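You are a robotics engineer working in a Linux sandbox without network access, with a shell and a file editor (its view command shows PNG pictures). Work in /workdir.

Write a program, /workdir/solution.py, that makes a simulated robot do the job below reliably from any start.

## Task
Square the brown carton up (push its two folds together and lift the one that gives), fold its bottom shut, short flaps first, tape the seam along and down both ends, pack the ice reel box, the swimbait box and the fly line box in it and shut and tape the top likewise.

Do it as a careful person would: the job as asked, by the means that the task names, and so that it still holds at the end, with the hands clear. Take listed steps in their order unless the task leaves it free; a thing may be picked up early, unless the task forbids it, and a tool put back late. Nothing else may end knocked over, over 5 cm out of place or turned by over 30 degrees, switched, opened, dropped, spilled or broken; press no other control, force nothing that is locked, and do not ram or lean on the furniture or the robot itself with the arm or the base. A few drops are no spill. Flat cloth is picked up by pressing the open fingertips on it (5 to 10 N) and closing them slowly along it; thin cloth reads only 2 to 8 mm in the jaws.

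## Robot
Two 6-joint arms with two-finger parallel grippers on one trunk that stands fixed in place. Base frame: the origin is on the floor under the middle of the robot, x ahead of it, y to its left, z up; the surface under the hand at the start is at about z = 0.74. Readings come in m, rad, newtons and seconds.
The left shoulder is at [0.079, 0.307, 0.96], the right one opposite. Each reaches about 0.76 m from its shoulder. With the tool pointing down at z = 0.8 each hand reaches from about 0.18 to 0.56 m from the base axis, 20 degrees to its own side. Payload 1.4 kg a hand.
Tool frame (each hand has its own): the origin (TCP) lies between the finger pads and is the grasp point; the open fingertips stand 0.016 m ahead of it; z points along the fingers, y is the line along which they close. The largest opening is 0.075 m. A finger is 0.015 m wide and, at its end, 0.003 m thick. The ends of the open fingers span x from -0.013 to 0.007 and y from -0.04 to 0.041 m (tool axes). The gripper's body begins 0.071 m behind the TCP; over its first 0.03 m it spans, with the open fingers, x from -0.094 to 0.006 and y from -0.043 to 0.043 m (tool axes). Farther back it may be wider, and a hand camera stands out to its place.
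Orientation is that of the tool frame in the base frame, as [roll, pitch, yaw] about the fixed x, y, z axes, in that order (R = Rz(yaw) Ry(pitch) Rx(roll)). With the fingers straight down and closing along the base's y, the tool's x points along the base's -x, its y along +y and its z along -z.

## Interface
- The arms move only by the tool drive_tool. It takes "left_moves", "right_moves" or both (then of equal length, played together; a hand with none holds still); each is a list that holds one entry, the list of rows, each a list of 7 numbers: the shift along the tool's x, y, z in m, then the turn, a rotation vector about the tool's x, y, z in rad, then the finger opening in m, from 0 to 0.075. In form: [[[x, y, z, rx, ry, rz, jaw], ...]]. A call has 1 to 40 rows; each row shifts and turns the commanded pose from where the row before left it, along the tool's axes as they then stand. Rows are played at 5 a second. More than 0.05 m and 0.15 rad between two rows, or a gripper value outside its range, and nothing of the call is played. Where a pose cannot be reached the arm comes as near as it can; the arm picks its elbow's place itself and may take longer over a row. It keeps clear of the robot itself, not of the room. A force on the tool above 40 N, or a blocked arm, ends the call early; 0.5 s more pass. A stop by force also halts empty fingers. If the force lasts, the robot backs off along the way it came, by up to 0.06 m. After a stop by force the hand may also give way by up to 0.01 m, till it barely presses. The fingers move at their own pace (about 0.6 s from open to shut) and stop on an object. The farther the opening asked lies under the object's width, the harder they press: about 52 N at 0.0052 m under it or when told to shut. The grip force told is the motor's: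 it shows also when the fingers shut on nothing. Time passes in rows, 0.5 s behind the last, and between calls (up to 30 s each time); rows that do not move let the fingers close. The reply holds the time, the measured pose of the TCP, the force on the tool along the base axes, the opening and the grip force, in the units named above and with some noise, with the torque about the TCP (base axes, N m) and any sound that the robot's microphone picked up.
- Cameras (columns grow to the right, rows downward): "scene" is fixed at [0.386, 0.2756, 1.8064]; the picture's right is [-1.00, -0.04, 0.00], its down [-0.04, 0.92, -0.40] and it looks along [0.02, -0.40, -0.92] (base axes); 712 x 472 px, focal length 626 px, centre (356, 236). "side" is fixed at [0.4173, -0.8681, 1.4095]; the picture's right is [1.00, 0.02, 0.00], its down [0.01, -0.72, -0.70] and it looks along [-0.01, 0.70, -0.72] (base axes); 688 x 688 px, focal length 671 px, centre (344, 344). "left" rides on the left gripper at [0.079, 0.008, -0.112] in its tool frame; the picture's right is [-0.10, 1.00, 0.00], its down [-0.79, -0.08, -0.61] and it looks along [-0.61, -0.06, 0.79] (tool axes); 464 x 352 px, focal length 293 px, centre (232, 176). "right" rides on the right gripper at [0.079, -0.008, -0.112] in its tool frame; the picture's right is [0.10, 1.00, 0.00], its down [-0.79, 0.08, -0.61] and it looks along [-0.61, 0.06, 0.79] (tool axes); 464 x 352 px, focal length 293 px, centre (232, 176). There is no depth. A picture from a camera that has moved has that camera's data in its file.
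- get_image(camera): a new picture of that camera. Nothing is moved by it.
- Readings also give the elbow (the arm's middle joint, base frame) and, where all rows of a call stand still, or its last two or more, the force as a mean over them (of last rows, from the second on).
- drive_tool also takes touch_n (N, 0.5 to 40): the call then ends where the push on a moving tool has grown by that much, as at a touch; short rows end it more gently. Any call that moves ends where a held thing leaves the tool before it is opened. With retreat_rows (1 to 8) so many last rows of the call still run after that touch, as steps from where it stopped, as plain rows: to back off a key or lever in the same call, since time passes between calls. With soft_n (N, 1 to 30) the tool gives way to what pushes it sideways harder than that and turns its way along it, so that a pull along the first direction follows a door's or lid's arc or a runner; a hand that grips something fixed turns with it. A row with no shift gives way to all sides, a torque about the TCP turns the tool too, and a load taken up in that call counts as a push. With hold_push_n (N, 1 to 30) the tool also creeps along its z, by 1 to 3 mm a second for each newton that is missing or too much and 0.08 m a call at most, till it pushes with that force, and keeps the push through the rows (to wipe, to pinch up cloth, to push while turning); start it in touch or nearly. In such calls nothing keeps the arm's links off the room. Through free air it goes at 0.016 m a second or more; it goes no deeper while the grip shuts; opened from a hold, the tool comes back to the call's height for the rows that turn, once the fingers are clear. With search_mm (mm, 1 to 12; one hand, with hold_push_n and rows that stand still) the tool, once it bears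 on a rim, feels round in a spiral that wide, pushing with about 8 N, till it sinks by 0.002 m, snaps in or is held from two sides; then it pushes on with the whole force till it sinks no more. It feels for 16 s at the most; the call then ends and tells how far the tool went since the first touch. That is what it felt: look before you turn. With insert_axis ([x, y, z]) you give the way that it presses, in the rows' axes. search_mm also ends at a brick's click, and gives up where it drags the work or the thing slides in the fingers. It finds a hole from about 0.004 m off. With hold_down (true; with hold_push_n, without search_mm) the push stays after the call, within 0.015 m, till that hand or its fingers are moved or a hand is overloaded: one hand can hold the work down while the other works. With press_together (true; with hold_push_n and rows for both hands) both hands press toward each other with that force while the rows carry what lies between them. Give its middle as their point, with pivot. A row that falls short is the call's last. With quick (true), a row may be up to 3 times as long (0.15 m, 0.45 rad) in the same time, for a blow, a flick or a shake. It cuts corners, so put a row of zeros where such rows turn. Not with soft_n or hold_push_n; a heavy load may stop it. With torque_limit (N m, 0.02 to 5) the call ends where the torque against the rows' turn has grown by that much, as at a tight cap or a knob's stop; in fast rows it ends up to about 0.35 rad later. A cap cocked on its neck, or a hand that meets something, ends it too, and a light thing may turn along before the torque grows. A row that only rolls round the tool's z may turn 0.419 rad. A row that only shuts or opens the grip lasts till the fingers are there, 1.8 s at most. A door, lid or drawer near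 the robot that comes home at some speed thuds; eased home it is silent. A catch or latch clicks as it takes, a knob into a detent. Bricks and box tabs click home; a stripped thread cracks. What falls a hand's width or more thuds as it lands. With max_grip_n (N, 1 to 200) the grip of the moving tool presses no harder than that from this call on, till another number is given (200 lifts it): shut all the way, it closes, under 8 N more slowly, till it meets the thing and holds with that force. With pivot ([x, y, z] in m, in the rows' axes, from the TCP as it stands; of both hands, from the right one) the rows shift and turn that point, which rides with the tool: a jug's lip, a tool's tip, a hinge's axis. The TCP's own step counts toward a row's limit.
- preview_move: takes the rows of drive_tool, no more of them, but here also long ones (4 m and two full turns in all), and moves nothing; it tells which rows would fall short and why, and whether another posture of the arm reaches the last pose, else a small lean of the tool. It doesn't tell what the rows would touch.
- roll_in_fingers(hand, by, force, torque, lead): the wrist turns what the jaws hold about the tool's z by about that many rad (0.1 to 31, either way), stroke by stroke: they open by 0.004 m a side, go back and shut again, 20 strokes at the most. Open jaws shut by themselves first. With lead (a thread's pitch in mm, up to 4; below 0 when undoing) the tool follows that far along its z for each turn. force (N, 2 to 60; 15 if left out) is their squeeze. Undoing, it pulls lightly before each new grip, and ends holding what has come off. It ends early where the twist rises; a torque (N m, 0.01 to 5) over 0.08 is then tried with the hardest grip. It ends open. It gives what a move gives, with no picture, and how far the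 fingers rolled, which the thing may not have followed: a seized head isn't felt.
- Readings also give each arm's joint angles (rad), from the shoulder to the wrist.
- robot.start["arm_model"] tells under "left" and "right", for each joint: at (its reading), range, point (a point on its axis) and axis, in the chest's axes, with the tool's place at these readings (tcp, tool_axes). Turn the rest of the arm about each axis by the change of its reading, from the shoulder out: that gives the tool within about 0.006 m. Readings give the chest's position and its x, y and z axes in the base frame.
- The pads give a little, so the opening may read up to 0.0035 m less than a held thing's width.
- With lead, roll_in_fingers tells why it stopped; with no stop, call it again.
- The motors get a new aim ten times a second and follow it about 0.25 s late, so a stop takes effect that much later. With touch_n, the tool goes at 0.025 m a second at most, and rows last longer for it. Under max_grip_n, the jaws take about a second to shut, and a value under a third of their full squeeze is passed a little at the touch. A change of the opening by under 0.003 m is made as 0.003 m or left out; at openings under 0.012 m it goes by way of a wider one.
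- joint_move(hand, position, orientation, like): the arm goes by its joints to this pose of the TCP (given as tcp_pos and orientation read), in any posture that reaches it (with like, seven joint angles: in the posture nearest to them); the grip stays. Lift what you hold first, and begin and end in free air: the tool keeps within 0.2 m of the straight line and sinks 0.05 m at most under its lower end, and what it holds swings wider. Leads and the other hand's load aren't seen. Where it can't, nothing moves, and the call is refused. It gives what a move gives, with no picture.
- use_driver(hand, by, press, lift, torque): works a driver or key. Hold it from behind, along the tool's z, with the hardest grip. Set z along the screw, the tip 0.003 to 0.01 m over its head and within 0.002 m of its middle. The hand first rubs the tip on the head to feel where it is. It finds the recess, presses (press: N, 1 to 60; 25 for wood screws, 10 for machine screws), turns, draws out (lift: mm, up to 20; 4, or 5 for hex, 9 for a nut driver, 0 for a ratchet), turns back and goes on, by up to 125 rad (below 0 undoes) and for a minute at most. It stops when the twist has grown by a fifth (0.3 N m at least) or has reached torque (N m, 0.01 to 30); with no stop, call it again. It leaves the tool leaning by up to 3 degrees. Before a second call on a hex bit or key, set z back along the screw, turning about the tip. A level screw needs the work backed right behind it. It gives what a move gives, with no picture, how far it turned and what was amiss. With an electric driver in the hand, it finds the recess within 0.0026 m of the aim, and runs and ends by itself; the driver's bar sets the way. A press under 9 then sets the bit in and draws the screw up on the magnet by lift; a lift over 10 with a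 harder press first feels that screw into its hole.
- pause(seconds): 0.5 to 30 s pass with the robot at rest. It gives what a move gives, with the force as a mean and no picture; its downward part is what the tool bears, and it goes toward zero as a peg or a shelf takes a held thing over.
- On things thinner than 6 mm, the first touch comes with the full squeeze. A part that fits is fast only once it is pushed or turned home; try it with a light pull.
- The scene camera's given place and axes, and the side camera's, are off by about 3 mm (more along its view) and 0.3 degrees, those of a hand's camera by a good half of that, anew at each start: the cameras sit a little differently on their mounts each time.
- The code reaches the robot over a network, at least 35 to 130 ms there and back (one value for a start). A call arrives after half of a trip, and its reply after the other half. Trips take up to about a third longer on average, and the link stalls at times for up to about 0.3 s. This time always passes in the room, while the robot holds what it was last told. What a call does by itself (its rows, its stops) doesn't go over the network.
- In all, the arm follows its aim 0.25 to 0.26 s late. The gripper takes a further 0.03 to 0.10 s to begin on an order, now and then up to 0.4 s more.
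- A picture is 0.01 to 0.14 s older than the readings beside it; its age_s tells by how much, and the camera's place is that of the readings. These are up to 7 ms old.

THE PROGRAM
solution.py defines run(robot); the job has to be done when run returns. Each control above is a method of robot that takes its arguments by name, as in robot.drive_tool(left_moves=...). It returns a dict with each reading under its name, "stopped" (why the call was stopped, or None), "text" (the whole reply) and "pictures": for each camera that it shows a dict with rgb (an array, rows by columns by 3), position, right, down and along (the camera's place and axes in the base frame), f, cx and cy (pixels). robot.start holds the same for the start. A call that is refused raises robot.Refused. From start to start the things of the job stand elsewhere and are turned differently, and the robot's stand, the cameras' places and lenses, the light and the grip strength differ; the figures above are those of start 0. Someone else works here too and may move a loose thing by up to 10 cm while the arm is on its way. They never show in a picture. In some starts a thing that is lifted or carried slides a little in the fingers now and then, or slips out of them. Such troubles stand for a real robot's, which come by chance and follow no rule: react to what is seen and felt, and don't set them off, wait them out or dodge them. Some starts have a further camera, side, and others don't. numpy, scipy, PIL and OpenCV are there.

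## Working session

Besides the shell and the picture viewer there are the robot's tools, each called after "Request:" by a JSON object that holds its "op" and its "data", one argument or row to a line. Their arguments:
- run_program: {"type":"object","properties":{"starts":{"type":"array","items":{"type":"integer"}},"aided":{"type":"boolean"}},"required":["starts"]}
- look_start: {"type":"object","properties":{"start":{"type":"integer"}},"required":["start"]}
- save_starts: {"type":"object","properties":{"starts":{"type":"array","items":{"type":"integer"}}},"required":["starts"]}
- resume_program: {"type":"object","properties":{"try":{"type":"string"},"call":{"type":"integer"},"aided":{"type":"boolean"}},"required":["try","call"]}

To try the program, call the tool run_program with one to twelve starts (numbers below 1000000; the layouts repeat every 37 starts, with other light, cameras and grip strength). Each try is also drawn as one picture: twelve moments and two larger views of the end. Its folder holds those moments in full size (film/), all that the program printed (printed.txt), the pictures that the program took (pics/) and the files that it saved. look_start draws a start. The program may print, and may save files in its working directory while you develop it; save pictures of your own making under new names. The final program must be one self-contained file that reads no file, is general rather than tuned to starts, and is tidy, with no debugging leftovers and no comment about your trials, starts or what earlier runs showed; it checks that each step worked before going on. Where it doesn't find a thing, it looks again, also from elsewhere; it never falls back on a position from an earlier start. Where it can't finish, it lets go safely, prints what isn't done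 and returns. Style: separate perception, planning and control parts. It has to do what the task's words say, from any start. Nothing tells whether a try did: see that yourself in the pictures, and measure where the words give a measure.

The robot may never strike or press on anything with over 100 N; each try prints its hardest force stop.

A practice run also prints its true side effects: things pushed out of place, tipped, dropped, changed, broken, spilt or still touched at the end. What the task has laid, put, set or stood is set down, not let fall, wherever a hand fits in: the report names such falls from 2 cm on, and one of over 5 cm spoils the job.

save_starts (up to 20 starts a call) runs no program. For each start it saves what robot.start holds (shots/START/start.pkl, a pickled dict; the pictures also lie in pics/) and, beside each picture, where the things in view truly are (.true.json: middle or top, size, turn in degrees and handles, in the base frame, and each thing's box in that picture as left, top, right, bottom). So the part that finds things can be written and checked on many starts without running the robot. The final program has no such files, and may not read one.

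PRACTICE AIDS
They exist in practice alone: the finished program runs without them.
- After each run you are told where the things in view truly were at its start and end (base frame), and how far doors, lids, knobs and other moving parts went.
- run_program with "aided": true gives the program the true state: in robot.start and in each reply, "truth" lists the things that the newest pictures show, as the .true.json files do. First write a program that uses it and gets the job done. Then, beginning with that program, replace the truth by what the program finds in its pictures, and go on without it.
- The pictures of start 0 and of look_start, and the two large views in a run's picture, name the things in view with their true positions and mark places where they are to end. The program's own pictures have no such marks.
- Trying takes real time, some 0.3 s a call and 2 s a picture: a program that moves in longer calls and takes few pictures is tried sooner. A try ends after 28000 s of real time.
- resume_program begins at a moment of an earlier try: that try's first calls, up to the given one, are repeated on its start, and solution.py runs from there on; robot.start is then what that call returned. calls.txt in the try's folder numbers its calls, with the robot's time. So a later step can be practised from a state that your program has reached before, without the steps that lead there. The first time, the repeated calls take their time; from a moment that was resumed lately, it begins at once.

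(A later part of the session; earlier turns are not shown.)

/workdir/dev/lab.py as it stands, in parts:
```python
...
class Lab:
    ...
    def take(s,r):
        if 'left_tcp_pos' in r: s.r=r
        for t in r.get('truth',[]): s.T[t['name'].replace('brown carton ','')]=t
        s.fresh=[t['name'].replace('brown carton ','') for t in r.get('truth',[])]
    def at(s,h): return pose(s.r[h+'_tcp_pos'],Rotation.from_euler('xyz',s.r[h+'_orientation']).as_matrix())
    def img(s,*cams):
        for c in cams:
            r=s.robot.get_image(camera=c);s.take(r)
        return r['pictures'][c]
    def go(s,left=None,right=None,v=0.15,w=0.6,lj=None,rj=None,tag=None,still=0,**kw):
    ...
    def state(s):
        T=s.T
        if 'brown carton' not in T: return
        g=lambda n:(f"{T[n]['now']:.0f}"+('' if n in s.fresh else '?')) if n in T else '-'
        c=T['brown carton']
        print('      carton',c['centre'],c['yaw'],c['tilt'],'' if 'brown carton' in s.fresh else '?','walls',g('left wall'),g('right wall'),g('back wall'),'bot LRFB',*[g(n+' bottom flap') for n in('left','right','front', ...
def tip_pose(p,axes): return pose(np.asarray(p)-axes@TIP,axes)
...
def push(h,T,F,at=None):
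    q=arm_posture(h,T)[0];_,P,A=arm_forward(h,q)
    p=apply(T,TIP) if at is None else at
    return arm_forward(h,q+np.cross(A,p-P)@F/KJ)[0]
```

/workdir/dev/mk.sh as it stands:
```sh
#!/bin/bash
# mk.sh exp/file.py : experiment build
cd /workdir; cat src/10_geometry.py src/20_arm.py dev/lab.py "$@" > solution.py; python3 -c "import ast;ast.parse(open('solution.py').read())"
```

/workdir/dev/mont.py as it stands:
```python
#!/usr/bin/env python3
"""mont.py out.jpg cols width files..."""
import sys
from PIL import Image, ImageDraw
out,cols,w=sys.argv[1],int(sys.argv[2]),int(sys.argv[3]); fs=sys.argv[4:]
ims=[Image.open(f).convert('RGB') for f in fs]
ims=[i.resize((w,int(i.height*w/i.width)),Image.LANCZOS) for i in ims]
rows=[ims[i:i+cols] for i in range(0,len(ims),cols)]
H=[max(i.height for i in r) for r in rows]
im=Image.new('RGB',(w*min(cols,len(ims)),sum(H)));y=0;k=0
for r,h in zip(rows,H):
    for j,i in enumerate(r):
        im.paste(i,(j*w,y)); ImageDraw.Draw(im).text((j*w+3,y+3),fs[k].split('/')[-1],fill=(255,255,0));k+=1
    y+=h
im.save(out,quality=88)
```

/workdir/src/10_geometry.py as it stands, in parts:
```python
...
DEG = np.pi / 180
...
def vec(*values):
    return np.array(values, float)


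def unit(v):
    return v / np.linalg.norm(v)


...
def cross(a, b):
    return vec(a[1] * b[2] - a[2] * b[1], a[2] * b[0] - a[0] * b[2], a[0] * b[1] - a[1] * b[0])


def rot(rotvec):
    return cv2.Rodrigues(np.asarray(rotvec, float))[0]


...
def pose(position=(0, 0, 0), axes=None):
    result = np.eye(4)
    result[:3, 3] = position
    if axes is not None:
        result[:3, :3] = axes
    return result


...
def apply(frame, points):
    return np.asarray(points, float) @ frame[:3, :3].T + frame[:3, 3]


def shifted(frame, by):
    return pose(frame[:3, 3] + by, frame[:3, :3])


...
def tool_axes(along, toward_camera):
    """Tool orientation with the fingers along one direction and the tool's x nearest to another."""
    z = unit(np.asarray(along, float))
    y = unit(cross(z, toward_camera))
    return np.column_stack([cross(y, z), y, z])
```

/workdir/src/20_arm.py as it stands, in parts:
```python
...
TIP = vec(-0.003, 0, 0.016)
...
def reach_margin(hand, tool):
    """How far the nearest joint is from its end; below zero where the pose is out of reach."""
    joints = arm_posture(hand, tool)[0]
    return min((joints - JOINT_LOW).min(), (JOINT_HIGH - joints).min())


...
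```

```bash
cd /workdir; d=$(ls -d runs/*|tail -1); cat $d/printed.txt | cut -c1-150| head -32; dev/mont.py v/a.jpg 4 464 $(ls $d/pics/*.png | grep -v 000_ | head -8)
```

```text
      carton [0.411, -0.037, 0.742] -76.0 0  walls 2 2 178 bot LRFB 0 -0 0 0 top 0 -0 0 0
down t=5.2 | l p[0.373 0.097 0.751] e[-1.3 -0.3  3.8] 1.2d F[-1.6, 4.3, 8.7] g0.0 | r p[ 0.475 -0.309  0.755] e[-1.   0.6  5.2] 0.4d F[-1.2, 0.7, 9.0]
      carton [0.411, -0.037, 0.742] -76.0 0  walls 2 2 178 bot LRFB 0 -0 0 0 top 0 -0 0? 0
--- 35 0 0.004 -0.002134907461055935 -0.0007997497784587582
0 0 [-1.2, 1.8, 9.2] [-0.1, -0.8, 0.1] [0.382 0.076 0.737] [ 0.472 -0.292  0.742] 2.0 [0.411, -0.037, 0.742] 0.749
6 0 [-2.6, 7.4, 10.1] [2.7, -3.4, -0.1] [0.382 0.074 0.738] [ 0.471 -0.285  0.742] 2.0 [0.409, -0.032, 0.742] 0.748
14 0.0 [-4.1, 11.4, 10.1] [3.9, -9.9, 0.3] [0.382 0.073 0.738] [ 0.472 -0.281  0.743] 2.0 [0.41, -0.032, 0.743] 0.749
22 0.0 [-5.6, 20.1, 11.4] [6.1, -16.2, 0.1] [0.382 0.072 0.739] [ 0.47  -0.279  0.742] 2.0 [0.409, -0.032, 0.742] 0.748
22 0.004 [-5.4, 19.2, 10.9] [4.0, -15.3, -0.2] [0.382 0.072 0.739] [ 0.47  -0.28   0.744] 2.0 [0.409, -0.032, 0.743] 0.75
22 0.01 [-5.6, 18.5, 10.4] [5.3, -14.4, -1.1] [0.382 0.072 0.739] [ 0.47  -0.279  0.75 ] 2.0 [0.409, -0.032, 0.745] 0.756
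4 0.003 [-1.1, 4.8, 8.9] [-1.2, -0.4, 0.0] [0.382 0.075 0.737] [ 0.474 -0.284  0.747] 2.0 [0.41, -0.032, 0.742] 0.749
down t=21.6 | l p[0.37  0.1   0.751] e[-0.9 -1.8  3.9] 0.7d F[-1.7, 4.1, 6.8] g0.0 | r p[ 0.486 -0.298  0.772] e[ 3.7 13.9 25.1] 5.2d F[5.8, -0.5, 22.
      carton [0.41, -0.032, 0.742] -75.0 0  walls 2 2 178 bot LRFB 0 -0 0 0 top 0 -0 -0? 0
--- 35 35 0.004 -0.002080127227372941 0.019821321482524024
0 0 [-0.4, 0.9, 9.2] [3.3, -0.2, -0.5] [0.379 0.081 0.737] [ 0.478 -0.285  0.763] 2.0 [0.41, -0.032, 0.742] 0.749
6 0 [-2.9, 5.0, 7.3] [-2.9, 0.3, 0.3] [0.379 0.079 0.738] [ 0.473 -0.272  0.77 ] 2.0 [0.41, -0.032, 0.742] 0.749
14 0.0 [-0.9, 0.4, 0.4] [0.7, 0.3, -0.2] [0.391 0.069 0.742] [ 0.467 -0.254  0.782] 2.0 [0.414, -0.039, 0.742] 0.749
22 0.0 [0.5, 0.4, -1.3] [2.0, -0.2, -1.6] [0.396 0.057 0.752] [ 0.457 -0.238  0.794] 2.0 [0.414, -0.041, 0.742] 0.749
22 0.004 [1.1, 0.5, -0.5] [0.6, 0.9, -0.6] [0.397 0.056 0.752] [ 0.458 -0.237  0.797] 2.0 [0.414, -0.041, 0.742] 0.749
22 0.01 [0.8, 0.6, -0.5] [1.5, -0.9, -0.1] [0.397 0.056 0.752] [ 0.458 -0.237  0.803] 2.0 [0.414, -0.041, 0.742] 0.749
4 0.003 [0.3, 0.3, 2.7] [-1.8, -0.2, 0.0] [0.385 0.075 0.738] [ 0.475 -0.275  0.774] 2.0 [0.414, -0.04, 0.742] 0.749
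down t=37.4 | l p[0.378 0.093 0.751] e[ 0.2 -1.1  3.8] 0.5d F[-2.0, 6.3, 9.0] g0.0 | r p[ 0.483 -0.306  0.772] e[ 1.6 15.5 25. ] 5.6d F[5.5, -0.4, 21.
      carton [0.414, -0.04, 0.742] -76.0 0  walls 2 2 178 bot LRFB 0 -0 0 0 top 0 -0 0? 0
--- 35 35 0.006 -0.0021928139803254476 0.019760009388089972
0 0 [-1.3, 3.5, 9.5] [2.9, -1.2, -0.3] [0.385 0.073 0.737] [ 0.476 -0.294  0.764] 2.0 [0.414, -0.04, 0.742] 0.749
6 0 [-0.9, 7.3, 9.4] [-2.8, 0.4, 0.5] [0.385 0.071 0.738] [ 0.471 -0.281  0.773] 2.0 [0.414, -0.04, 0.742] 0.749
14 0.0 [0.2, 0.7, 0.4] [0.7, -1.0, -0.2] [0.395 0.061 0.742] [ 0.465 -0.263  0.784] 2.0 [0.417, -0.047, 0.742] 0.749
22 0.0 [-0.8, 0.0, 0.2] [-1.1, 0.6, 0.3] [0.402 0.049 0.752] [ 0.46  -0.247  0.797] 2.0 [0.417, -0.049, 0.742] 0.749
22 0.004 [-1.2, 0.0, -0.1] [-1.1, 0.4, 0.1] [0.402 0.049 0.752] [ 0.459 -0.247  0.799] 2.0 [0.417, -0.049, 0.742] 0.749
22 0.01 [-1.4, 0.9, 0.1] [1.4, 0.0, -0.1] [0.402 0.049 0.752] [ 0.459 -0.247  0.806] 2.0 [0.417, -0.049, 0.742] 0.749
4 0.003 [-0.9, -0.4, 2.6] [0.1, -0.1, 0.2] [0.391 0.067 0.737] [ 0.474 -0.283  0.775] 2.0 [0.417, -0.049, 0.742] 0.749
down t=53.0 | l p[0.382 0.086 0.751] e[-0.6 -0.3  3.6] 0.6d F[-0.6, 3.9, 7.8] g0.0 | r p[ 0.482 -0.328  0.762] e[ 2.6  3.3 14.9] 1.0d F[5.0, 0.2, 18.5
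```

```bash
cd /workdir; cat > exp/sq4.py <<'E'
def run(robot):
    L=Lab(robot);L.state()
    c=L.T['brown carton'];a=c['yaw']*DEG;u=vec(np.cos(a),np.sin(a),0);n=cross(Z,u)
    o=vec(*c['centre'][:2],0.74)
    Rl=tool_axes(-Z*np.cos(25*DEG)+u*np.sin(25*DEG),-n)
    Rr=tool_axes(-Z*np.cos(30*DEG)+n*np.sin(30*DEG),u)
    pl=tip_pose(o-0.07*u+0.03*n+0.008*Z,Rl)
    e=o+0.13*u-0.126*n
    L.go(left=[shifted(pl,.1*Z),shifted(pl,.02*Z)],right=[tip_pose(e-0.015*n+.1*Z,Rr),tip_pose(e-0.015*n+.02*Z,Rr)],lj=0,rj=0)
    L.go(left=push('left',pl,-15*Z),right=tip_pose(e-0.015*n+.006*Z,Rr),v=0.04,tag='down')
    h=o+0.13*u-0.05*n+0.009*Z
    for ang in(-2,10,25,45,70,90):
        L.go(right=tip_pose(h+0.066*(-n*np.cos(ang*DEG)+Z*np.sin(ang*DEG)),Rr),v=0.04,tag=f'a{ang}')
        if ang in(-2,45):L.img('scene')
    L.go(right=shifted(L.cmd['right'],-0.07*n+0.03*Z),tag='rel')
    for i in range(2):L.take(robot.pause(seconds=5));L.state()
    L.img('scene','side')
E
dev/mk.sh exp/sq4.py
cat > dev/last.sh <<'E'
#!/bin/bash
# last.sh cols width [glob] : montage of the last run's pictures
cd /workdir; d=$(ls -d runs/*|tail -1); dev/mont.py v/a.jpg $1 $2 $(ls $d/pics/*$3*.png | grep -v /000_ )
E
chmod +x dev/last.sh
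```

```text
(no output)
```

Request:
{"op": "run_program", "data": {
  "starts": [5],
  "aided": true
}}

```text
start 5: the program ran to its end; ended at 27 s after 15 calls; force stops 0; side effects: order carton left is still touched; picture: runs/007_start5/film.png
truly, at the start (base frame, m): brown carton middle [0.411, -0.037, 0.742], turned -76.0 degrees; ice reel box middle [0.404, 0.22, 0.76], turned -75.0 degrees; brown carton inside top [0.367, -0.048, 0.818], turned -76.0 degrees; swimbait box middle [0.392, 0.356, 0.755], turned 152.0 degrees; fly line box middle [0.561, 0.262, 0.757], turned 23.0 degrees; brown carton left bottom flap middle [0.32, -0.024, 0.748], turned to 0.0 degrees (shut 90.0, open 0.0); brown carton front bottom flap middle [0.325, -0.059, 0.742], turned to 0.0 degrees (shut 90.0, open 0.0); brown carton left wall middle [0.402, -0.003, 0.748], turned to 2.0 degrees (shut 90.0, open 0.0); brown carton back bottom flap middle [0.362, -0.205, 0.751], turned to 0.0 degrees (shut 90.0, open 0.0); brown carton left top flap middle [0.484, 0.018, 0.748], turned to 0.0 degrees (shut 90.0, open 0.0); brown carton back wall middle [0.448, -0.183, 0.751], turned to 178.0 degrees (shut 90.0, open 0.0); brown carton right bottom flap middle [0.374, -0.238, 0.744], turned to -0.0 degrees (shut 90.0, open 0.0); brown carton front top flap middle [0.497, -0.015, 0.742], turned to 0.0 degrees (shut 90.0, open 0.0); brown carton right wall middle [0.456, -0.217, 0.744], turned to 2.0 degrees (shut 90.0, open 0.0); brown carton back top flap middle [0.534, -0.161, 0.751], turned to 0.0 degrees (shut 90.0, open 0.0); brown carton right top flap middle [0.539, -0.196, 0.744], turned to -0.0 degrees (shut 90.0, open 0.0)
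truly, at the end (base frame, m): brown carton middle [0.414, -0.039, 0.742], turned -74.0 degrees; ice reel box middle [0.404, 0.22, 0.76], turned -75.0 degrees; brown carton inside top [0.371, -0.052, 0.818], turned -74.0 degrees; swimbait box middle [0.392, 0.356, 0.755], turned 152.0 degrees; fly line box middle [0.561, 0.262, 0.757], turned 23.0 degrees; brown carton left wall middle [0.405, -0.006, 0.748], turned to 2.0 degrees (shut 90.0, open 0.0); brown carton left top flap middle [0.486, 0.018, 0.748], turned to 0.0 degrees (shut 90.0, open 0.0); brown carton front top flap middle [0.5, -0.015, 0.742], turned to 0.0 degrees (shut 90.0, open 0.0); brown carton left bottom flap middle [0.323, -0.029, 0.748], turned to 0.0 degrees (shut 90.0, open 0.0); brown carton back bottom flap middle [0.37, -0.208, 0.752], turned to -1.1 degrees (shut 90.0, open 0.0); brown carton right bottom flap middle [0.384, -0.241, 0.744], turned to -0.1 degrees (shut 90.0, open 0.0); brown carton front bottom flap middle [0.329, -0.064, 0.742], turned to 0.0 degrees (shut 90.0, open 0.0); brown carton back wall middle [0.456, -0.183, 0.751], turned to 178.0 degrees (shut 90.0, open 0.0); brown carton back top flap middle [0.541, -0.159, 0.751], turned to 0.0 degrees (shut 90.0, open 0.0); red tape gun middle [0.414, -0.396, 0.769], turned 10.0 degrees; brown carton right top flap middle [0.547, -0.194, 0.744], turned to -0.0 degrees (shut 90.0, open 0.0)
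truly, parts that move: brown carton left bottom flap turns from 90 (shut) to 0 (open) degrees: 0 at the start, 0 to 0 on the way, 0 at the end; brown carton front bottom flap turns from 90 (shut) to 0 (open) degrees: 0 at the start, 0 to 0 on the way, 0 at the end; brown carton left wall turns from 90 (shut) to 0 (open) degrees: 2 at the start, 2 to 2 on the way, 2 at the end; brown carton back bottom flap turns from 90 (shut) to 0 (open) degrees: 0 at the start, -1.1 to 0.5 on the way, -1.1 at the end; brown carton left top flap turns from 90 (shut) to 0 (open) degrees: 0 at the start, 0 to 0 on the way, 0 at the end; brown carton back wall turns from 90 (shut) to 0 (open) degrees: 178 at the start, 178 to 178 on the way, 178 at the end; brown carton right bottom flap turns from 90 (shut) to 0 (open) degrees: -0 at the start, -0.1 to -0 on the way, -0.1 at the end; brown carton front top flap turns from 90 (shut) to 0 (open) degrees: 0 at the start, 0 to 0 on the way, 0 at the end
      carton [0.411, -0.037, 0.742] -76.0 0  walls 2 2 178 bot LRFB 0 -0 0 0 top 0 -0 0 0
down t=6.2 | l p[0.412 0.055 0.759] e[ 1.5 -7.4 12.7] 3.5d F[-0.2, 4.2, 18.7] g0.0 | r p[ 0.298 -0.203  0.76 ] e[-0.5 -1.1  0. ] 0.4d F[-0.5, -0.3, 0.9] g0.0
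      carton [0.411, -0.037, 0.742] -76.0 0  walls 2 2 178 bot LRFB 0 -0 0 0 top 0 -0? 0 0
a-2 t=7.7 | r p[ 0.317 -0.201  0.757] e[-6.4 -5.4 -3.5] 1.8d F[-3.5, -1.4, 1.8] g0.0
      carton [0.414, -0.038, 0.742] -74.0 0  walls 2 2 178 bot LRFB 0 -0 0 0 top 0 -0? 0 0
a10 t=8.8 | r p[ 0.324 -0.196  0.774] e[-0.   0.  -0.5] 0.4d F[0.8, 1.1, -1.0] g0.0
      carton [0.414, -0.038, 0.742] -74.0 0  walls 2 2? 178 bot LRFB 0 -0 0 -1 top 0 -0 0 0
a25 t=10.0 | r p[ 0.33  -0.195  0.791] e[ 0.9 -0.4  0.6] 0.3d F[-0.6, 0.7, -1.4] g0.0
      carton [0.414, -0.038, 0.742] -74.0 0  walls 2 2? 178 bot LRFB 0 -0 0 -1 top 0 -0 0 0
a45 t=11.2 | r p[ 0.342 -0.192  0.809] e[-0.  -0.1 -0. ] 0.3d F[-0.7, 1.0, -1.1] g0.0
      carton [0.414, -0.038, 0.742] -74.0 0  walls 2 2? 178 bot LRFB 0 -0 0 -1 top 0 -0 0 0
a70 t=12.8 | r p[ 0.364 -0.185  0.826] e[-0.6  0.1  0.6] 0.4d F[-1.2, -0.3, 0.3] g0.0
      carton [0.414, -0.038, 0.742] -74.0 0  walls 2 2? 178 bot LRFB 0 -0 0 -1 top 0 -0 0 0
a90 t=14.0 | r p[ 0.387 -0.18   0.83 ] e[0.2 0.1 1.2] 0.4d F[-1.0, -0.4, 0.3] g0.0
      carton [0.414, -0.039, 0.742] -74.0 0  walls 2 2? 178 bot LRFB 0 -0 0 -1 top 0 -0 0 0
rel t=15.2 | r p[ 0.319 -0.195  0.857] e[-0.3  1.6 -1.7] 0.4d F[0.9, 0.7, -0.5] g0.0
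      carton [0.414, -0.039, 0.742] -74.0 0  walls 2 2? 178 bot LRFB 0 -0 0 -1 top 0 -0 0 0
      carton [0.414, -0.039, 0.742] -74.0 0  walls 2 2? 178 bot LRFB 0 -0 0 -1 top 0 -0 0 0
      carton [0.414, -0.039, 0.742] -74.0 0  walls 2 2? 178 bot LRFB 0 -0 0 -1 top 0 -0 0 0
```

```bash
cd /workdir; cat > exp/sq4.py <<'E'
def run(robot):
    L=Lab(robot);L.state()
    def fr():
        c=L.T['brown carton'];a=c['yaw']*DEG;u=vec(np.cos(a),np.sin(a),0)
        return vec(*c['centre'][:2],0.74),u,cross(Z,u)
    o,u,n=fr()
    Rr=tool_axes(-Z*np.cos(25*DEG)-u*np.sin(25*DEG),-n)
    Rl=tool_axes(-Z*np.cos(8*DEG)+n*np.sin(8*DEG),-u)
    pr=tip_pose(o+0.03*u+0.045*n+0.012*Z,Rr)
    e=o+0.0*u-0.126*n
    L.go(right=[shifted(pr,.1*Z),shifted(pr,.02*Z)],left=[tip_pose(e-0.015*n+.1*Z,Rl),tip_pose(e-0.015*n+.02*Z,Rl)],lj=0,rj=0)
    L.go(right=push('right',pr,-18*Z),left=tip_pose(e-0.015*n+.002*Z,Rl),v=0.04,tag='down')
    h=e+0.076*n+0.008*Z
    for ang in(0,5,12,25,45,70,90):
        rad=-n*np.cos(ang*DEG)+Z*np.sin(ang*DEG)
        R=tool_axes(-Z*np.cos((8+ang/2)*DEG)+n*np.sin((8+ang/2)*DEG),-u)
        L.go(left=push('left',tip_pose(h+0.076*rad-0.004*n-(0.006+ang*1e-4)*Z,R),-6*rad*max(0,1-ang/60)),v=0.04,tag=f'a{ang}')
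        if ang in(0,45):L.img('side')
    L.go(left=shifted(L.cmd['left'],-0.08*n+0.0*Z),tag='rel')
    for i in range(2):L.take(robot.pause(seconds=5));L.state()
    L.img('scene','side')
E
dev/mk.sh exp/sq4.py
```

```text
(no output)
```

Request:
{"op": "run_program", "data": {
  "starts": [5],
  "aided": true
}}

```text
start 5: the program ran to its end; ended at 28 s after 16 calls; force stops 0; side effects: order carton back is still touched; picture: runs/008_start5/film.png
truly, at the start (base frame, m): brown carton middle [0.411, -0.037, 0.742], turned -76.0 degrees; ice reel box middle [0.404, 0.22, 0.76], turned -75.0 degrees; brown carton inside top [0.367, -0.048, 0.818], turned -76.0 degrees; swimbait box middle [0.392, 0.356, 0.755], turned 152.0 degrees; fly line box middle [0.561, 0.262, 0.757], turned 23.0 degrees; brown carton left bottom flap middle [0.32, -0.024, 0.748], turned to 0.0 degrees (shut 90.0, open 0.0); brown carton front bottom flap middle [0.325, -0.059, 0.742], turned to 0.0 degrees (shut 90.0, open 0.0); brown carton left wall middle [0.402, -0.003, 0.748], turned to 2.0 degrees (shut 90.0, open 0.0); brown carton back bottom flap middle [0.362, -0.205, 0.751], turned to 0.0 degrees (shut 90.0, open 0.0); brown carton left top flap middle [0.484, 0.018, 0.748], turned to 0.0 degrees (shut 90.0, open 0.0); brown carton back wall middle [0.448, -0.183, 0.751], turned to 178.0 degrees (shut 90.0, open 0.0); brown carton right bottom flap middle [0.374, -0.238, 0.744], turned to -0.0 degrees (shut 90.0, open 0.0); brown carton front top flap middle [0.497, -0.015, 0.742], turned to 0.0 degrees (shut 90.0, open 0.0); brown carton right wall middle [0.456, -0.217, 0.744], turned to 2.0 degrees (shut 90.0, open 0.0); brown carton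 back top flap middle [0.534, -0.161, 0.751], turned to 0.0 degrees (shut 90.0, open 0.0); brown carton right top flap middle [0.539, -0.196, 0.744], turned to -0.0 degrees (shut 90.0, open 0.0)
truly, at the end (base frame, m): brown carton middle [0.41, -0.036, 0.742], turned -76.0 degrees; ice reel box middle [0.404, 0.22, 0.76], turned -75.0 degrees; brown carton inside top [0.367, -0.047, 0.818], turned -76.0 degrees; swimbait box middle [0.392, 0.356, 0.755], turned 152.0 degrees; fly line box middle [0.561, 0.262, 0.757], turned 23.0 degrees; brown carton front top flap middle [0.496, -0.014, 0.742], turned to 0.0 degrees (shut 90.0, open 0.0); brown carton left wall middle [0.402, -0.002, 0.748], turned to 2.0 degrees (shut 90.0, open 0.0); brown carton front bottom flap middle [0.324, -0.058, 0.742], turned to 0.4 degrees (shut 90.0, open 0.0); brown carton left top flap middle [0.484, 0.019, 0.748], turned to 0.0 degrees (shut 90.0, open 0.0); brown carton left bottom flap middle [0.319, -0.023, 0.749], turned to -1.3 degrees (shut 90.0, open 0.0); brown carton back wall middle [0.447, -0.181, 0.751], turned to 178.0 degrees (shut 90.0, open 0.0); brown carton back top flap middle [0.533, -0.159, 0.751], turned to 0.0 degrees (shut 90.0, open 0.0); brown carton right wall middle [0.456, -0.216, 0.744], turned to 2.0 degrees (shut 90.0, open 0.0); brown carton right top flap middle [0.538, -0.194, 0.744], turned to -0.0 degrees (shut 90.0, open 0.0); brown carton back bottom flap middle [0.361, -0.203, 0.751], turned to 0.0 degrees (shut 90.0, open 0.0); brown carton right bottom flap middle [0.374, -0.236, 0.744], turned to -0.0 degrees (shut 90.0, open 0.0)
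truly, parts that move: brown carton left bottom flap turns from 90 (shut) to 0 (open) degrees: 0 at the start, -1.9 to 0 on the way, -1.3 at the end; brown carton front bottom flap turns from 90 (shut) to 0 (open) degrees: 0 at the start, 0 to 0.4 on the way, 0.4 at the end; brown carton left wall turns from 90 (shut) to 0 (open) degrees: 2 at the start, 2 to 2 on the way, 2 at the end; brown carton back bottom flap turns from 90 (shut) to 0 (open) degrees: 0 at the start, 0 to 0 on the way, 0 at the end; brown carton left top flap turns from 90 (shut) to 0 (open) degrees: 0 at the start, 0 to 0 on the way, 0 at the end; brown carton back wall turns from 90 (shut) to 0 (open) degrees: 178 at the start, 178 to 178 on the way, 178 at the end; brown carton right bottom flap turns from 90 (shut) to 0 (open) degrees: -0 at the start, -0 to -0 on the way, -0 at the end; brown carton front top flap turns from 90 (shut) to 0 (open) degrees: 0 at the start, 0 to 0 on the way, 0 at the end
      carton [0.411, -0.037, 0.742] -76.0 0  walls 2 2 178 bot LRFB 0 -0 0 0 top 0 -0 0 0
   ! ['left hand out of reach, approached as far as the arm can: row 11 (row 11: the arm would meet the other arm; short by 0.017 m and 0.07 rad)', 'right hand out of reach, approached as far as the arm can: row 11 (row 11: the arm would meet the other arm; short by 0.009 m and 0.017 rad)']
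   stopped None
down t=7.0 | l p[ 0.272 -0.068  0.76 ] e[0.6 1.  1.8] 0.3d F[0.5, -2.5, 5.4] g0.0 | r p[ 0.459 -0.073  0.765] e[-6.5  4.6 17.7] 3.4d F[2.0, -4.0, 20.5] g0.0
      carton [0.411, -0.037, 0.742] -76.0 0  walls 2 2 178 bot LRFB 0 -0 0 0 top 0 -0 0 0
a0 t=8.5 | l p[ 0.289 -0.065  0.76 ] e[-9.7 -0.7 -0.9] 1.8d F[-4.4, -3.1, 4.5] g0.0
      carton [0.411, -0.037, 0.742] -76.0 0  walls 2 2 178 bot LRFB 0 -0 -0 0 top 0 -0 0 0
a5 t=9.4 | l p[ 0.288 -0.065  0.761] e[-8.  -0.8 -4.9] 2.5d F[-1.8, -0.9, -1.0] g0.0
      carton [0.411, -0.037, 0.742] -76.0 0  walls 2 2 178 bot LRFB -0 -0 0 0 top 0 -0 0 0
a12 t=10.4 | l p[ 0.29  -0.066  0.77 ] e[-3.4 -1.1 -3.7] 1.3d F[0.6, -1.0, -0.5] g0.0
      carton [0.411, -0.037, 0.742] -76.0 0  walls 2 2 178 bot LRFB -2 -0 0 0 top 0 -0 0 0
a25 t=11.5 | l p[ 0.292 -0.063  0.786] e[-0.3  1.4 -2.1] 0.7d F[0.1, -2.1, -0.3] g0.0
      carton [0.411, -0.037, 0.742] -76.0 0  walls 2 2 178 bot LRFB -1 -0 0 0 top 0 -0 0 0
a45 t=12.7 | l p[ 0.298 -0.061  0.802] e[-0.9  0.5 -2.5] 0.6d F[0.6, -1.9, -0.1] g0.0
      carton [0.411, -0.037, 0.742] -76.0 0  walls 2 2 178 bot LRFB -1 -0 0 0 top 0 -0 0 0
a70 t=14.2 | l p[ 0.322 -0.056  0.819] e[-0.3  0.1  0.4] 0.4d F[-0.3, 1.1, 0.7] g0.0
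      carton [0.411, -0.037, 0.742] -76.0 0  walls 2 2 178 bot LRFB -1 -0 0 0 top 0 -0 0 0
a90 t=15.7 | l p[ 0.344 -0.051  0.818] e[-1.6 -0.8 -0.9] 0.6d F[-0.7, -1.5, -0.5] g0.0
      carton [0.411, -0.037, 0.742] -76.0 0  walls 2 2 178 bot LRFB -1 -0 0 0 top 0 -0 0 0
rel t=16.9 | l p[ 0.268 -0.069  0.818] e[ 0.   0.7 -0.5] 0.7d F[0.6, 1.5, -0.1] g0.0
      carton [0.41, -0.037, 0.742] -76.0 0  walls 2 2 178 bot LRFB -1 -0 0 0 top 0 -0 0 0
      carton [0.41, -0.036, 0.742] -76.0 0  walls 2 2 178 bot LRFB -1 -0 0 0 top 0 -0 0 0
      carton [0.41, -0.036, 0.742] -76.0 0  walls 2 2 178 bot LRFB -1 -0 0 0 top 0 -0 0 0
```

```bash
cd /workdir
cat >> dev/lab.py <<'E'
def flat(L):
    c=L.T['brown carton'];a=c['yaw']*DEG;u=vec(np.cos(a),np.sin(a),0)
    return vec(*c['centre'][:2],0.74),u,cross(Z,u)
def lean(d,deg,cam): return tool_axes(-Z*np.cos(deg*DEG)+unit(d)*np.sin(deg*DEG),cam)
def pt_pose(p,axes,pt): return pose(np.asarray(p)-axes@pt,axes)
E
cat > exp/sq5.py <<'E'
def run(robot):
    L=Lab(robot);L.state()
    o,u,n=flat(L)
    Rr=lean(n-u,30,-n)
    Rl=lean(n,50,-u)
    s=-np.sign(Rl[2,1]);pt=vec(-0.003,s*0.0375,0.016)
    pr=tip_pose(o+0.085*u+0.139*n,Rr)
    e=o+0.075*u-0.126*n
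    P=lambda d,z,R=Rl:pt_pose(e+d*n+z*Z,R,pt)
    print(reach_margin('right',pr),reach_margin('left',P(0,0)))
    L.go(right=[shifted(pr,.1*Z),shifted(pr,.02*Z)],left=[P(-.015,.1),P(-.015,.02)],lj=0.075,rj=0)
    L.go(right=push('right',pr,-15*Z),left=P(-.015,-0.004),v=0.04,tag='down')
    z0=apply(L.at('left'),pt)[2]-.74;print(z0)
    z=z0+0.004
    L.go(left=P(-.015,z),v=0.03);print(apply(L.at('left'),pt))
    L.go(left=P(0.004,z),v=0.03,tag='in');print(apply(L.at('left'),pt))
    L.go(left=push('left',P(0.006,z),6*n),v=0.03,tag='in');print(apply(L.at('left'),pt))
    L.img('left','side')
    for tw in(10,20,35):
        L.go(left=push('left',P(0.007,z+0.01*np.sin(tw*DEG),rot(-n*tw*DEG)@Rl),6*n),v=0.03,w=0.3,tag=f'tw{tw}');print(apply(L.at('left'),pt))
    L.img('left','side')
    L.go(left=shifted(L.cmd['left'],-0.04*n+0.0*Z),tag='rel')
    L.take(robot.pause(seconds=5));L.state()
    L.img('left','side')
E
dev/mk.sh exp/sq5.py
```

```text
(no output)
```

Request:
{"op": "run_program", "data": {
  "starts": [3],
  "aided": true
}}

```text
start 3: the program ran to its end; ended at 21 s after 16 calls; force stops 0; side effects: none; picture: runs/009_start3/film.png
truly, at the start (base frame, m): brown carton middle [0.522, -0.019, 0.742], turned -105.0 degrees; ice reel box middle [0.389, 0.238, 0.76], turned 14.0 degrees; brown carton inside top [0.479, -0.007, 0.818], turned -105.0 degrees; swimbait box middle [0.551, 0.292, 0.755], turned -155.0 degrees; fly line box middle [0.743, 0.189, 0.757], turned 152.0 degrees; brown carton back bottom flap middle [0.396, -0.14, 0.751], turned to 0.0 degrees (shut 90.0, open 0.0); brown carton right bottom flap middle [0.391, -0.175, 0.744], turned to -0.0 degrees (shut 90.0, open 0.0); brown carton front bottom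 flap middle [0.436, 0.005, 0.742], turned to 0.0 degrees (shut 90.0, open 0.0); brown carton left bottom flap middle [0.449, 0.038, 0.748], turned to 0.0 degrees (shut 90.0, open 0.0); brown carton back wall middle [0.482, -0.163, 0.751], turned to 178.0 degrees (shut 90.0, open 0.0); brown carton right wall middle [0.472, -0.197, 0.744], turned to 2.0 degrees (shut 90.0, open 0.0); brown carton left wall middle [0.531, 0.015, 0.748], turned to 2.0 degrees (shut 90.0, open 0.0); brown carton back top flap middle [0.567, -0.187, 0.751], turned to 0.0 degrees (shut 90.0, open 0.0); brown carton right top flap middle [0.554, -0.22, 0.744], turned to -0.0 degrees (shut 90.0, open 0.0); brown carton front top flap middle [0.607, -0.043, 0.742], turned to 0.0 degrees (shut 90.0, open 0.0); brown carton left top flap middle [0.613, -0.008, 0.748], turned to 0.0 degrees (shut 90.0, open 0.0)
truly, at the end (base frame, m): brown carton middle [0.522, -0.014, 0.742], turned -108.0 degrees; ice reel box middle [0.389, 0.238, 0.76], turned 14.0 degrees; brown carton inside top [0.48, -0.001, 0.818], turned -108.0 degrees; swimbait box middle [0.551, 0.292, 0.755], turned -155.0 degrees; fly line box middle [0.743, 0.189, 0.757], turned 152.0 degrees; brown carton back top flap middle [0.56, -0.184, 0.751], turned to 0.3 degrees (shut 90.0, open 0.0); brown carton front bottom flap middle [0.438, 0.013, 0.742], turned to 0.4 degrees (shut 90.0, open 0.0); brown carton right top flap middle [0.546, -0.217, 0.744], turned to 0.1 degrees (shut 90.0, open 0.0); brown carton front top flap middle [0.607, -0.042, 0.742], turned to 0.2 degrees (shut 90.0, open 0.0); brown carton back bottom flap middle [0.391, -0.129, 0.752], turned to -1.0 degrees (shut 90.0, open 0.0); brown carton left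 bottom flap middle [0.452, 0.045, 0.748], turned to 0.0 degrees (shut 90.0, open 0.0); brown carton left top flap middle [0.614, -0.007, 0.748], turned to 0.0 degrees (shut 90.0, open 0.0); brown carton back wall middle [0.476, -0.157, 0.751], turned to 178.0 degrees (shut 90.0, open 0.0); brown carton right bottom flap middle [0.384, -0.164, 0.744], turned to -0.0 degrees (shut 90.0, open 0.0); brown carton right wall middle [0.465, -0.19, 0.744], turned to 2.0 degrees (shut 90.0, open 0.0); brown carton left wall middle [0.533, 0.019, 0.748], turned to 2.0 degrees (shut 90.0, open 0.0)
truly, parts that move: brown carton back bottom flap turns from 90 (shut) to 0 (open) degrees: 0 at the start, -6.7 to 0 on the way, -1 at the end; brown carton right bottom flap turns from 90 (shut) to 0 (open) degrees: -0 at the start, -0 to -0 on the way, -0 at the end; brown carton front bottom flap turns from 90 (shut) to 0 (open) degrees: 0 at the start, -4.2 to 0.4 on the way, 0.4 at the end; brown carton left bottom flap turns from 90 (shut) to 0 (open) degrees: 0 at the start, 0 to 0 on the way, 0 at the end; brown carton back wall turns from 90 (shut) to 0 (open) degrees: 178 at the start, 177.9 to 178 on the way, 178 at the end; brown carton right wall turns from 90 (shut) to 0 (open) degrees: 2 at the start, 2 to 2.1 on the way, 2 at the end; brown carton left wall turns from 90 (shut) to 0 (open) degrees: 2 at the start, 2 to 2.1 on the way, 2 at the end; brown carton back top flap turns from 90 (shut) to 0 (open) degrees: 0 at the start, 0 to 0.5 on the way, 0.3 at the end
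      carton [0.522, -0.019, 0.742] -105.0 0  walls 2 2 178 bot LRFB 0 -0 0 0 top 0 -0 0 0
0.633504115058277 0.9439254739243486
down t=6.5 | l p[ 0.379 -0.054  0.781] e[0.5 1.4 6.2] 1.4d F[-7.6, 2.8, 10.0] g0.0748 | r p[ 0.618 -0.142  0.755] e[20.8 11.5 26.8] 6.4d F[-1.8, -2.8, 20.6] g0.0
      carton [0.519, -0.018, 0.742] -106.0 0  walls 2 2 178 bot LRFB 0 -0 0 0 top 0 -0 0 0
0.0020025340050664475
[ 0.368 -0.054  0.746]
in t=8.9 | l p[ 0.396 -0.06   0.786] e[-1.4  0.4  0.8] 0.4d F[-2.1, 0.9, 0.8] g0.075
      carton [0.519, -0.018, 0.742] -106.0 0  walls 2 2 178 bot LRFB 0 -0 -0 -0 top 0 -0 0 0
[ 0.383 -0.059  0.747]
in t=10.0 | l p[ 0.4   -0.059  0.786] e[-6.4  6.1 -7.9] 2.9d F[-4.4, 2.3, 0.3] g0.075
      carton [0.519, -0.017, 0.742] -106.0 0  walls 2 2 178 bot LRFB 0 -0 -0 -2 top 0 -0 0 0
[ 0.388 -0.059  0.747]
tw10 t=11.3 | l p[ 0.404 -0.055  0.787] e[-6.7  4.4 -9.7] 3.5d F[-5.2, 1.4, 0.2] g0.075
      carton [0.519, -0.017, 0.743] -106.0 0  walls 2 2 178 bot LRFB 0 -0 -2 -4 top 0 -0 0 0
[ 0.39  -0.061  0.749]
tw20 t=12.5 | l p[ 0.406 -0.048  0.786] e[ -7.3   4.3 -11.2] 3.4d F[-3.9, -0.4, -1.5] g0.075
      carton [0.52, -0.016, 0.744] -107.0 1  walls 2 2 178 bot LRFB 0 -0 -3 -5 top 0 -0 0 0
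[ 0.391 -0.06   0.75 ]
tw35 t=14.0 | l p[ 0.409 -0.039  0.783] e[ -7.4   3.7 -11.9] 3.5d F[-2.5, 0.8, -1.4] g0.075
      carton [0.522, -0.015, 0.746] -108.0 2  walls 2 2 178 bot LRFB 0 -0 -4 -7 top 0 -0 0 0
[ 0.392 -0.059  0.753]
rel t=15.1 | l p[ 0.377 -0.03   0.794] e[-0.5  1.5 -1.5] 0.7d F[1.6, -0.8, -0.1] g0.075
      carton [0.522, -0.014, 0.742] -108.0 0  walls 2 2 178 bot LRFB 0 -0 0 -1 top 0 0 0 0
      carton [0.522, -0.014, 0.742] -108.0 0  walls 2 2 178 bot LRFB 0 -0 0 -1 top 0 0 0 0
```

```bash
cd /workdir; dev/last.sh 3 600 left
```

```text
(no output)
```

View /workdir/v/a.jpg

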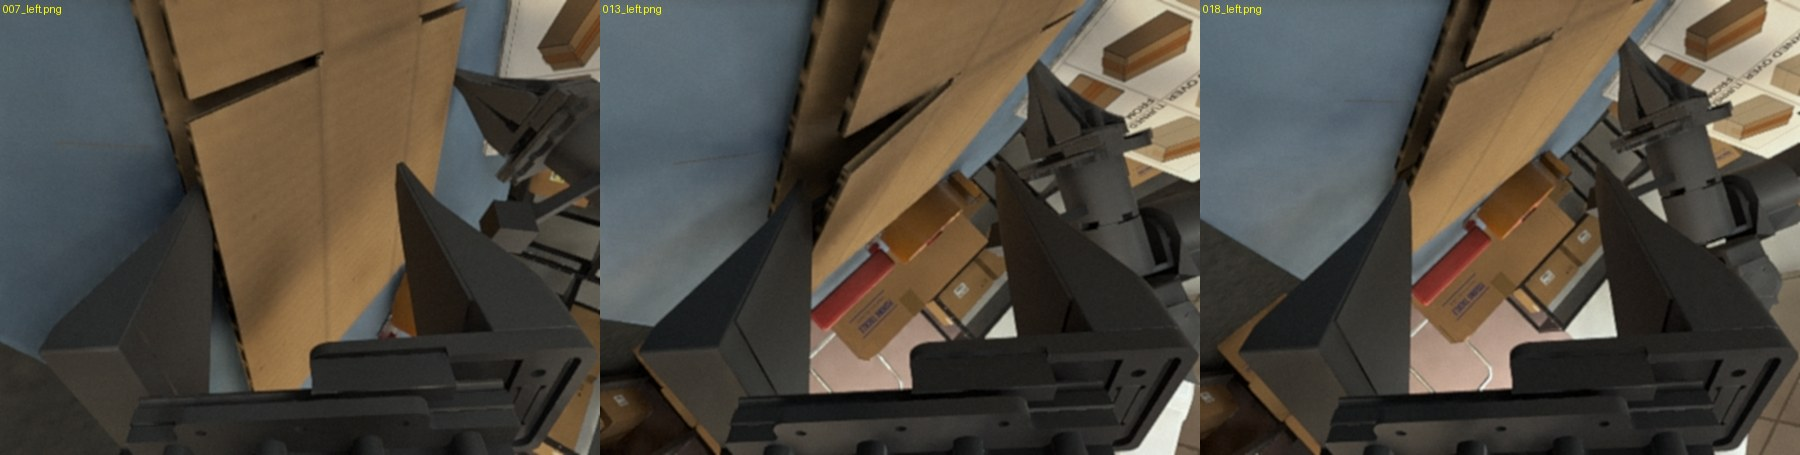

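```bash
cd /workdir
cat > exp/sq6.py <<'E'
def run(robot):
    L=Lab(robot);L.state()
    first=True
    for tl,tr,hr in((35,20,0.008),(35,20,0.0065),(35,20,0.0095)):
        o,u,n=flat(L)
        lf=o-0.11*u;hinge=o+0.11*u;rf=o+0.26*u
        Rl=lean(u,tl,-n);Rr=lean(-u,tr,-n);pt=vec(-0.003,-np.sign(Rr[2,1])*0.0375,0.016)
        PL=lambda d,z:tip_pose(lf-d*u+z*Z,Rl)
        PR=lambda d,z:pt_pose(rf+d*u+z*Z,Rr,pt)
        L.go(left=[PL(.02,.03+.08*first),PL(.02,.02)],right=[PR(.015,.03+.08*first),PR(.015,.02)],lj=0,rj=0.075)
        L.go(left=PL(.02,-.005),right=PR(.015,-.003),v=0.04,tag='down')
        zl=apply(L.at('left'),TIP)[2]-.74;zr=apply(L.at('right'),pt)[2]-.74;print('---',tl,tr,hr,zl,zr)
        first=False
        L.go(left=[PL(.02,zl+.001),PL(.004,zl+.001),push('left',PL(.004,zl),-8*Z)],right=PR(.015,zr+hr),v=0.04)
        for F,up in ((0,0),(4,0),(14,0.0),(26,0.0),(26,0.004),(26,0.010),(4,0.003)):
            T=PR(-.006,zr+hr+up)
            r=L.go(left=push('left',PL(.004,zl),0.85*F*u-8*Z),right=push('right',T,-F*u,apply(T,pt)),v=0.04)
            print(F,up,r['left_contact_force'],r['right_contact_force'],apply(L.at('left'),TIP),apply(L.at('right'),pt),L.T['left wall']['now'],L.T['brown carton']['centre'],L.T['back wall']['pivot'][2])
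            if r['stopped']:return
            if up==0.004:L.img('left','right')
            if L.T['left wall']['now']>5: L.img('left','right','side');return
        L.go(left=PL(.02,.01),right=PR(.015,.02),v=0.04)
E
dev/mk.sh exp/sq6.py
```

```text
(no output)
```

Request:
{"op": "run_program", "data": {
  "starts": [5],
  "aided": true
}}

```text
start 5: the program ran to its end; ended at 15 s after 14 calls; force stops 0; side effects: order carton is still touched; order carton right is still touched; order carton back is still touched; picture: runs/010_start5/film.png
truly, at the start (base frame, m): brown carton middle [0.411, -0.037, 0.742], turned -76.0 degrees; ice reel box middle [0.404, 0.22, 0.76], turned -75.0 degrees; brown carton inside top [0.367, -0.048, 0.818], turned -76.0 degrees; swimbait box middle [0.392, 0.356, 0.755], turned 152.0 degrees; fly line box middle [0.561, 0.262, 0.757], turned 23.0 degrees; brown carton left bottom flap middle [0.32, -0.024, 0.748], turned to 0.0 degrees (shut 90.0, open 0.0); brown carton front bottom flap middle [0.325, -0.059, 0.742], turned to 0.0 degrees (shut 90.0, open 0.0); brown carton left wall middle [0.402, -0.003, 0.748], turned to 2.0 degrees (shut 90.0, open 0.0); brown carton back bottom flap middle [0.362, -0.205, 0.751], turned to 0.0 degrees (shut 90.0, open 0.0); brown carton left top flap middle [0.484, 0.018, 0.748], turned to 0.0 degrees (shut 90.0, open 0.0); brown carton back wall middle [0.448, -0.183, 0.751], turned to 178.0 degrees (shut 90.0, open 0.0); brown carton right bottom flap middle [0.374, -0.238, 0.744], turned to -0.0 degrees (shut 90.0, open 0.0); brown carton front top flap middle [0.497, -0.015, 0.742], turned to 0.0 degrees (shut 90.0, open 0.0); brown carton right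 wall middle [0.456, -0.217, 0.744], turned to 2.0 degrees (shut 90.0, open 0.0); brown carton back top flap middle [0.534, -0.161, 0.751], turned to 0.0 degrees (shut 90.0, open 0.0); brown carton right top flap middle [0.539, -0.196, 0.744], turned to -0.0 degrees (shut 90.0, open 0.0)
truly, at the end (base frame, m): brown carton middle [0.41, -0.032, 0.742], turned -75.0 degrees; ice reel box middle [0.404, 0.22, 0.76], turned -75.0 degrees; brown carton inside top [0.367, -0.044, 0.819], turned -75.0 degrees; swimbait box middle [0.392, 0.356, 0.755], turned 152.0 degrees; fly line box middle [0.561, 0.262, 0.757], turned 23.0 degrees; brown carton right wall middle [0.458, -0.21, 0.748], turned to 5.1 degrees (shut 90.0, open 0.0); brown carton back wall middle [0.449, -0.176, 0.759], turned to 174.9 degrees (shut 90.0, open 0.0); brown carton left wall middle [0.4, 0.002, 0.753], turned to 5.1 degrees (shut 90.0, open 0.0); brown carton right bottom flap middle [0.376, -0.233, 0.748], turned to -0.0 degrees (shut 90.0, open 0.0); brown carton right top flap middle [0.54, -0.188, 0.748], turned to -0.0 degrees (shut 90.0, open 0.0); brown carton left bottom flap middle [0.318, -0.02, 0.753], turned to 0.0 degrees (shut 90.0, open 0.0); brown carton back bottom flap middle [0.363, -0.199, 0.759], turned to 0.0 degrees (shut 90.0, open 0.0); brown carton left top flap middle [0.482, 0.025, 0.753], turned to 0.0 degrees (shut 90.0, open 0.0); brown carton back top flap middle [0.535, -0.153, 0.759], turned to 0.0 degrees (shut 90.0, open 0.0); red tape gun middle [0.412, -0.398, 0.769], turned 10.0 degrees; brown carton front bottom flap middle [0.324, -0.055, 0.742], turned to 0.0 degrees (shut 90.0, open 0.0)
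truly, parts that move: brown carton left bottom flap turns from 90 (shut) to 0 (open) degrees: 0 at the start, 0 to 0 on the way, 0 at the end; brown carton front bottom flap turns from 90 (shut) to 0 (open) degrees: 0 at the start, 0 to 0 on the way, 0 at the end; brown carton left wall turns from 90 (shut) to 0 (open) degrees: 2 at the start, 2 to 5.1 on the way, 5.1 at the end; brown carton back bottom flap turns from 90 (shut) to 0 (open) degrees: 0 at the start, 0 to 0 on the way, 0 at the end; brown carton left top flap turns from 90 (shut) to 0 (open) degrees: 0 at the start, 0 to 0 on the way, 0 at the end; brown carton back wall turns from 90 (shut) to 0 (open) degrees: 178 at the start, 174.9 to 178 on the way, 174.9 at the end; brown carton right bottom flap turns from 90 (shut) to 0 (open) degrees: -0 at the start, -0 to -0 on the way, -0 at the end; brown carton front top flap turns from 90 (shut) to 0 (open) degrees: 0 at the start, 0 to 0 on the way, 0 at the end
      carton [0.411, -0.037, 0.742] -76.0 0  walls 2 2 178 bot LRFB 0 -0 0 0 top 0 -0 0 0
down t=4.8 | l p[0.373 0.097 0.751] e[-1.1 -0.   3.1] 0.6d F[-0.6, 1.5, 5.2] g0.0 | r p[ 0.471 -0.276  0.769] e[ 4.  -0.   4.2] 1.3d F[3.3, 0.0, 9.8] g0.0747
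      carton [0.411, -0.037, 0.742] -76.0 0  walls 2 2 178 bot LRFB 0 -0 0 0 top 0 -0 0? 0
--- 35 20 0.008 -0.001865077840125684 0.0016215011200371166
0 0 [-0.7, 2.1, 9.1] [3.0, 0.0, -0.2] [0.382 0.076 0.737] [ 0.472 -0.285  0.748] 2.0 [0.41, -0.035, 0.742] 0.749
4 0 [-0.8, 7.4, 9.5] [3.1, -2.3, -0.8] [0.382 0.075 0.738] [ 0.471 -0.28   0.749] 2.0 [0.409, -0.032, 0.742] 0.749
14 0.0 [-4.0, 12.2, 7.9] [1.3, -9.1, -0.7] [0.383 0.073 0.739] [ 0.47  -0.277  0.749] 2.0 [0.409, -0.032, 0.742] 0.749
26 0.0 [-7.0, 20.5, 9.7] [2.8, -18.4, 0.8] [0.383 0.071 0.74 ] [ 0.471 -0.273  0.749] 2.3 [0.41, -0.032, 0.742] 0.749
26 0.004 [-7.8, 21.0, 9.0] [5.6, -18.7, -0.7] [0.383 0.071 0.739] [ 0.472 -0.273  0.751] 2.8 [0.41, -0.032, 0.742] 0.751
26 0.01 [-6.6, 19.8, 9.8] [5.5, -18.9, -0.6] [0.383 0.071 0.739] [ 0.471 -0.273  0.757] 5.1 [0.41, -0.032, 0.742] 0.756
```

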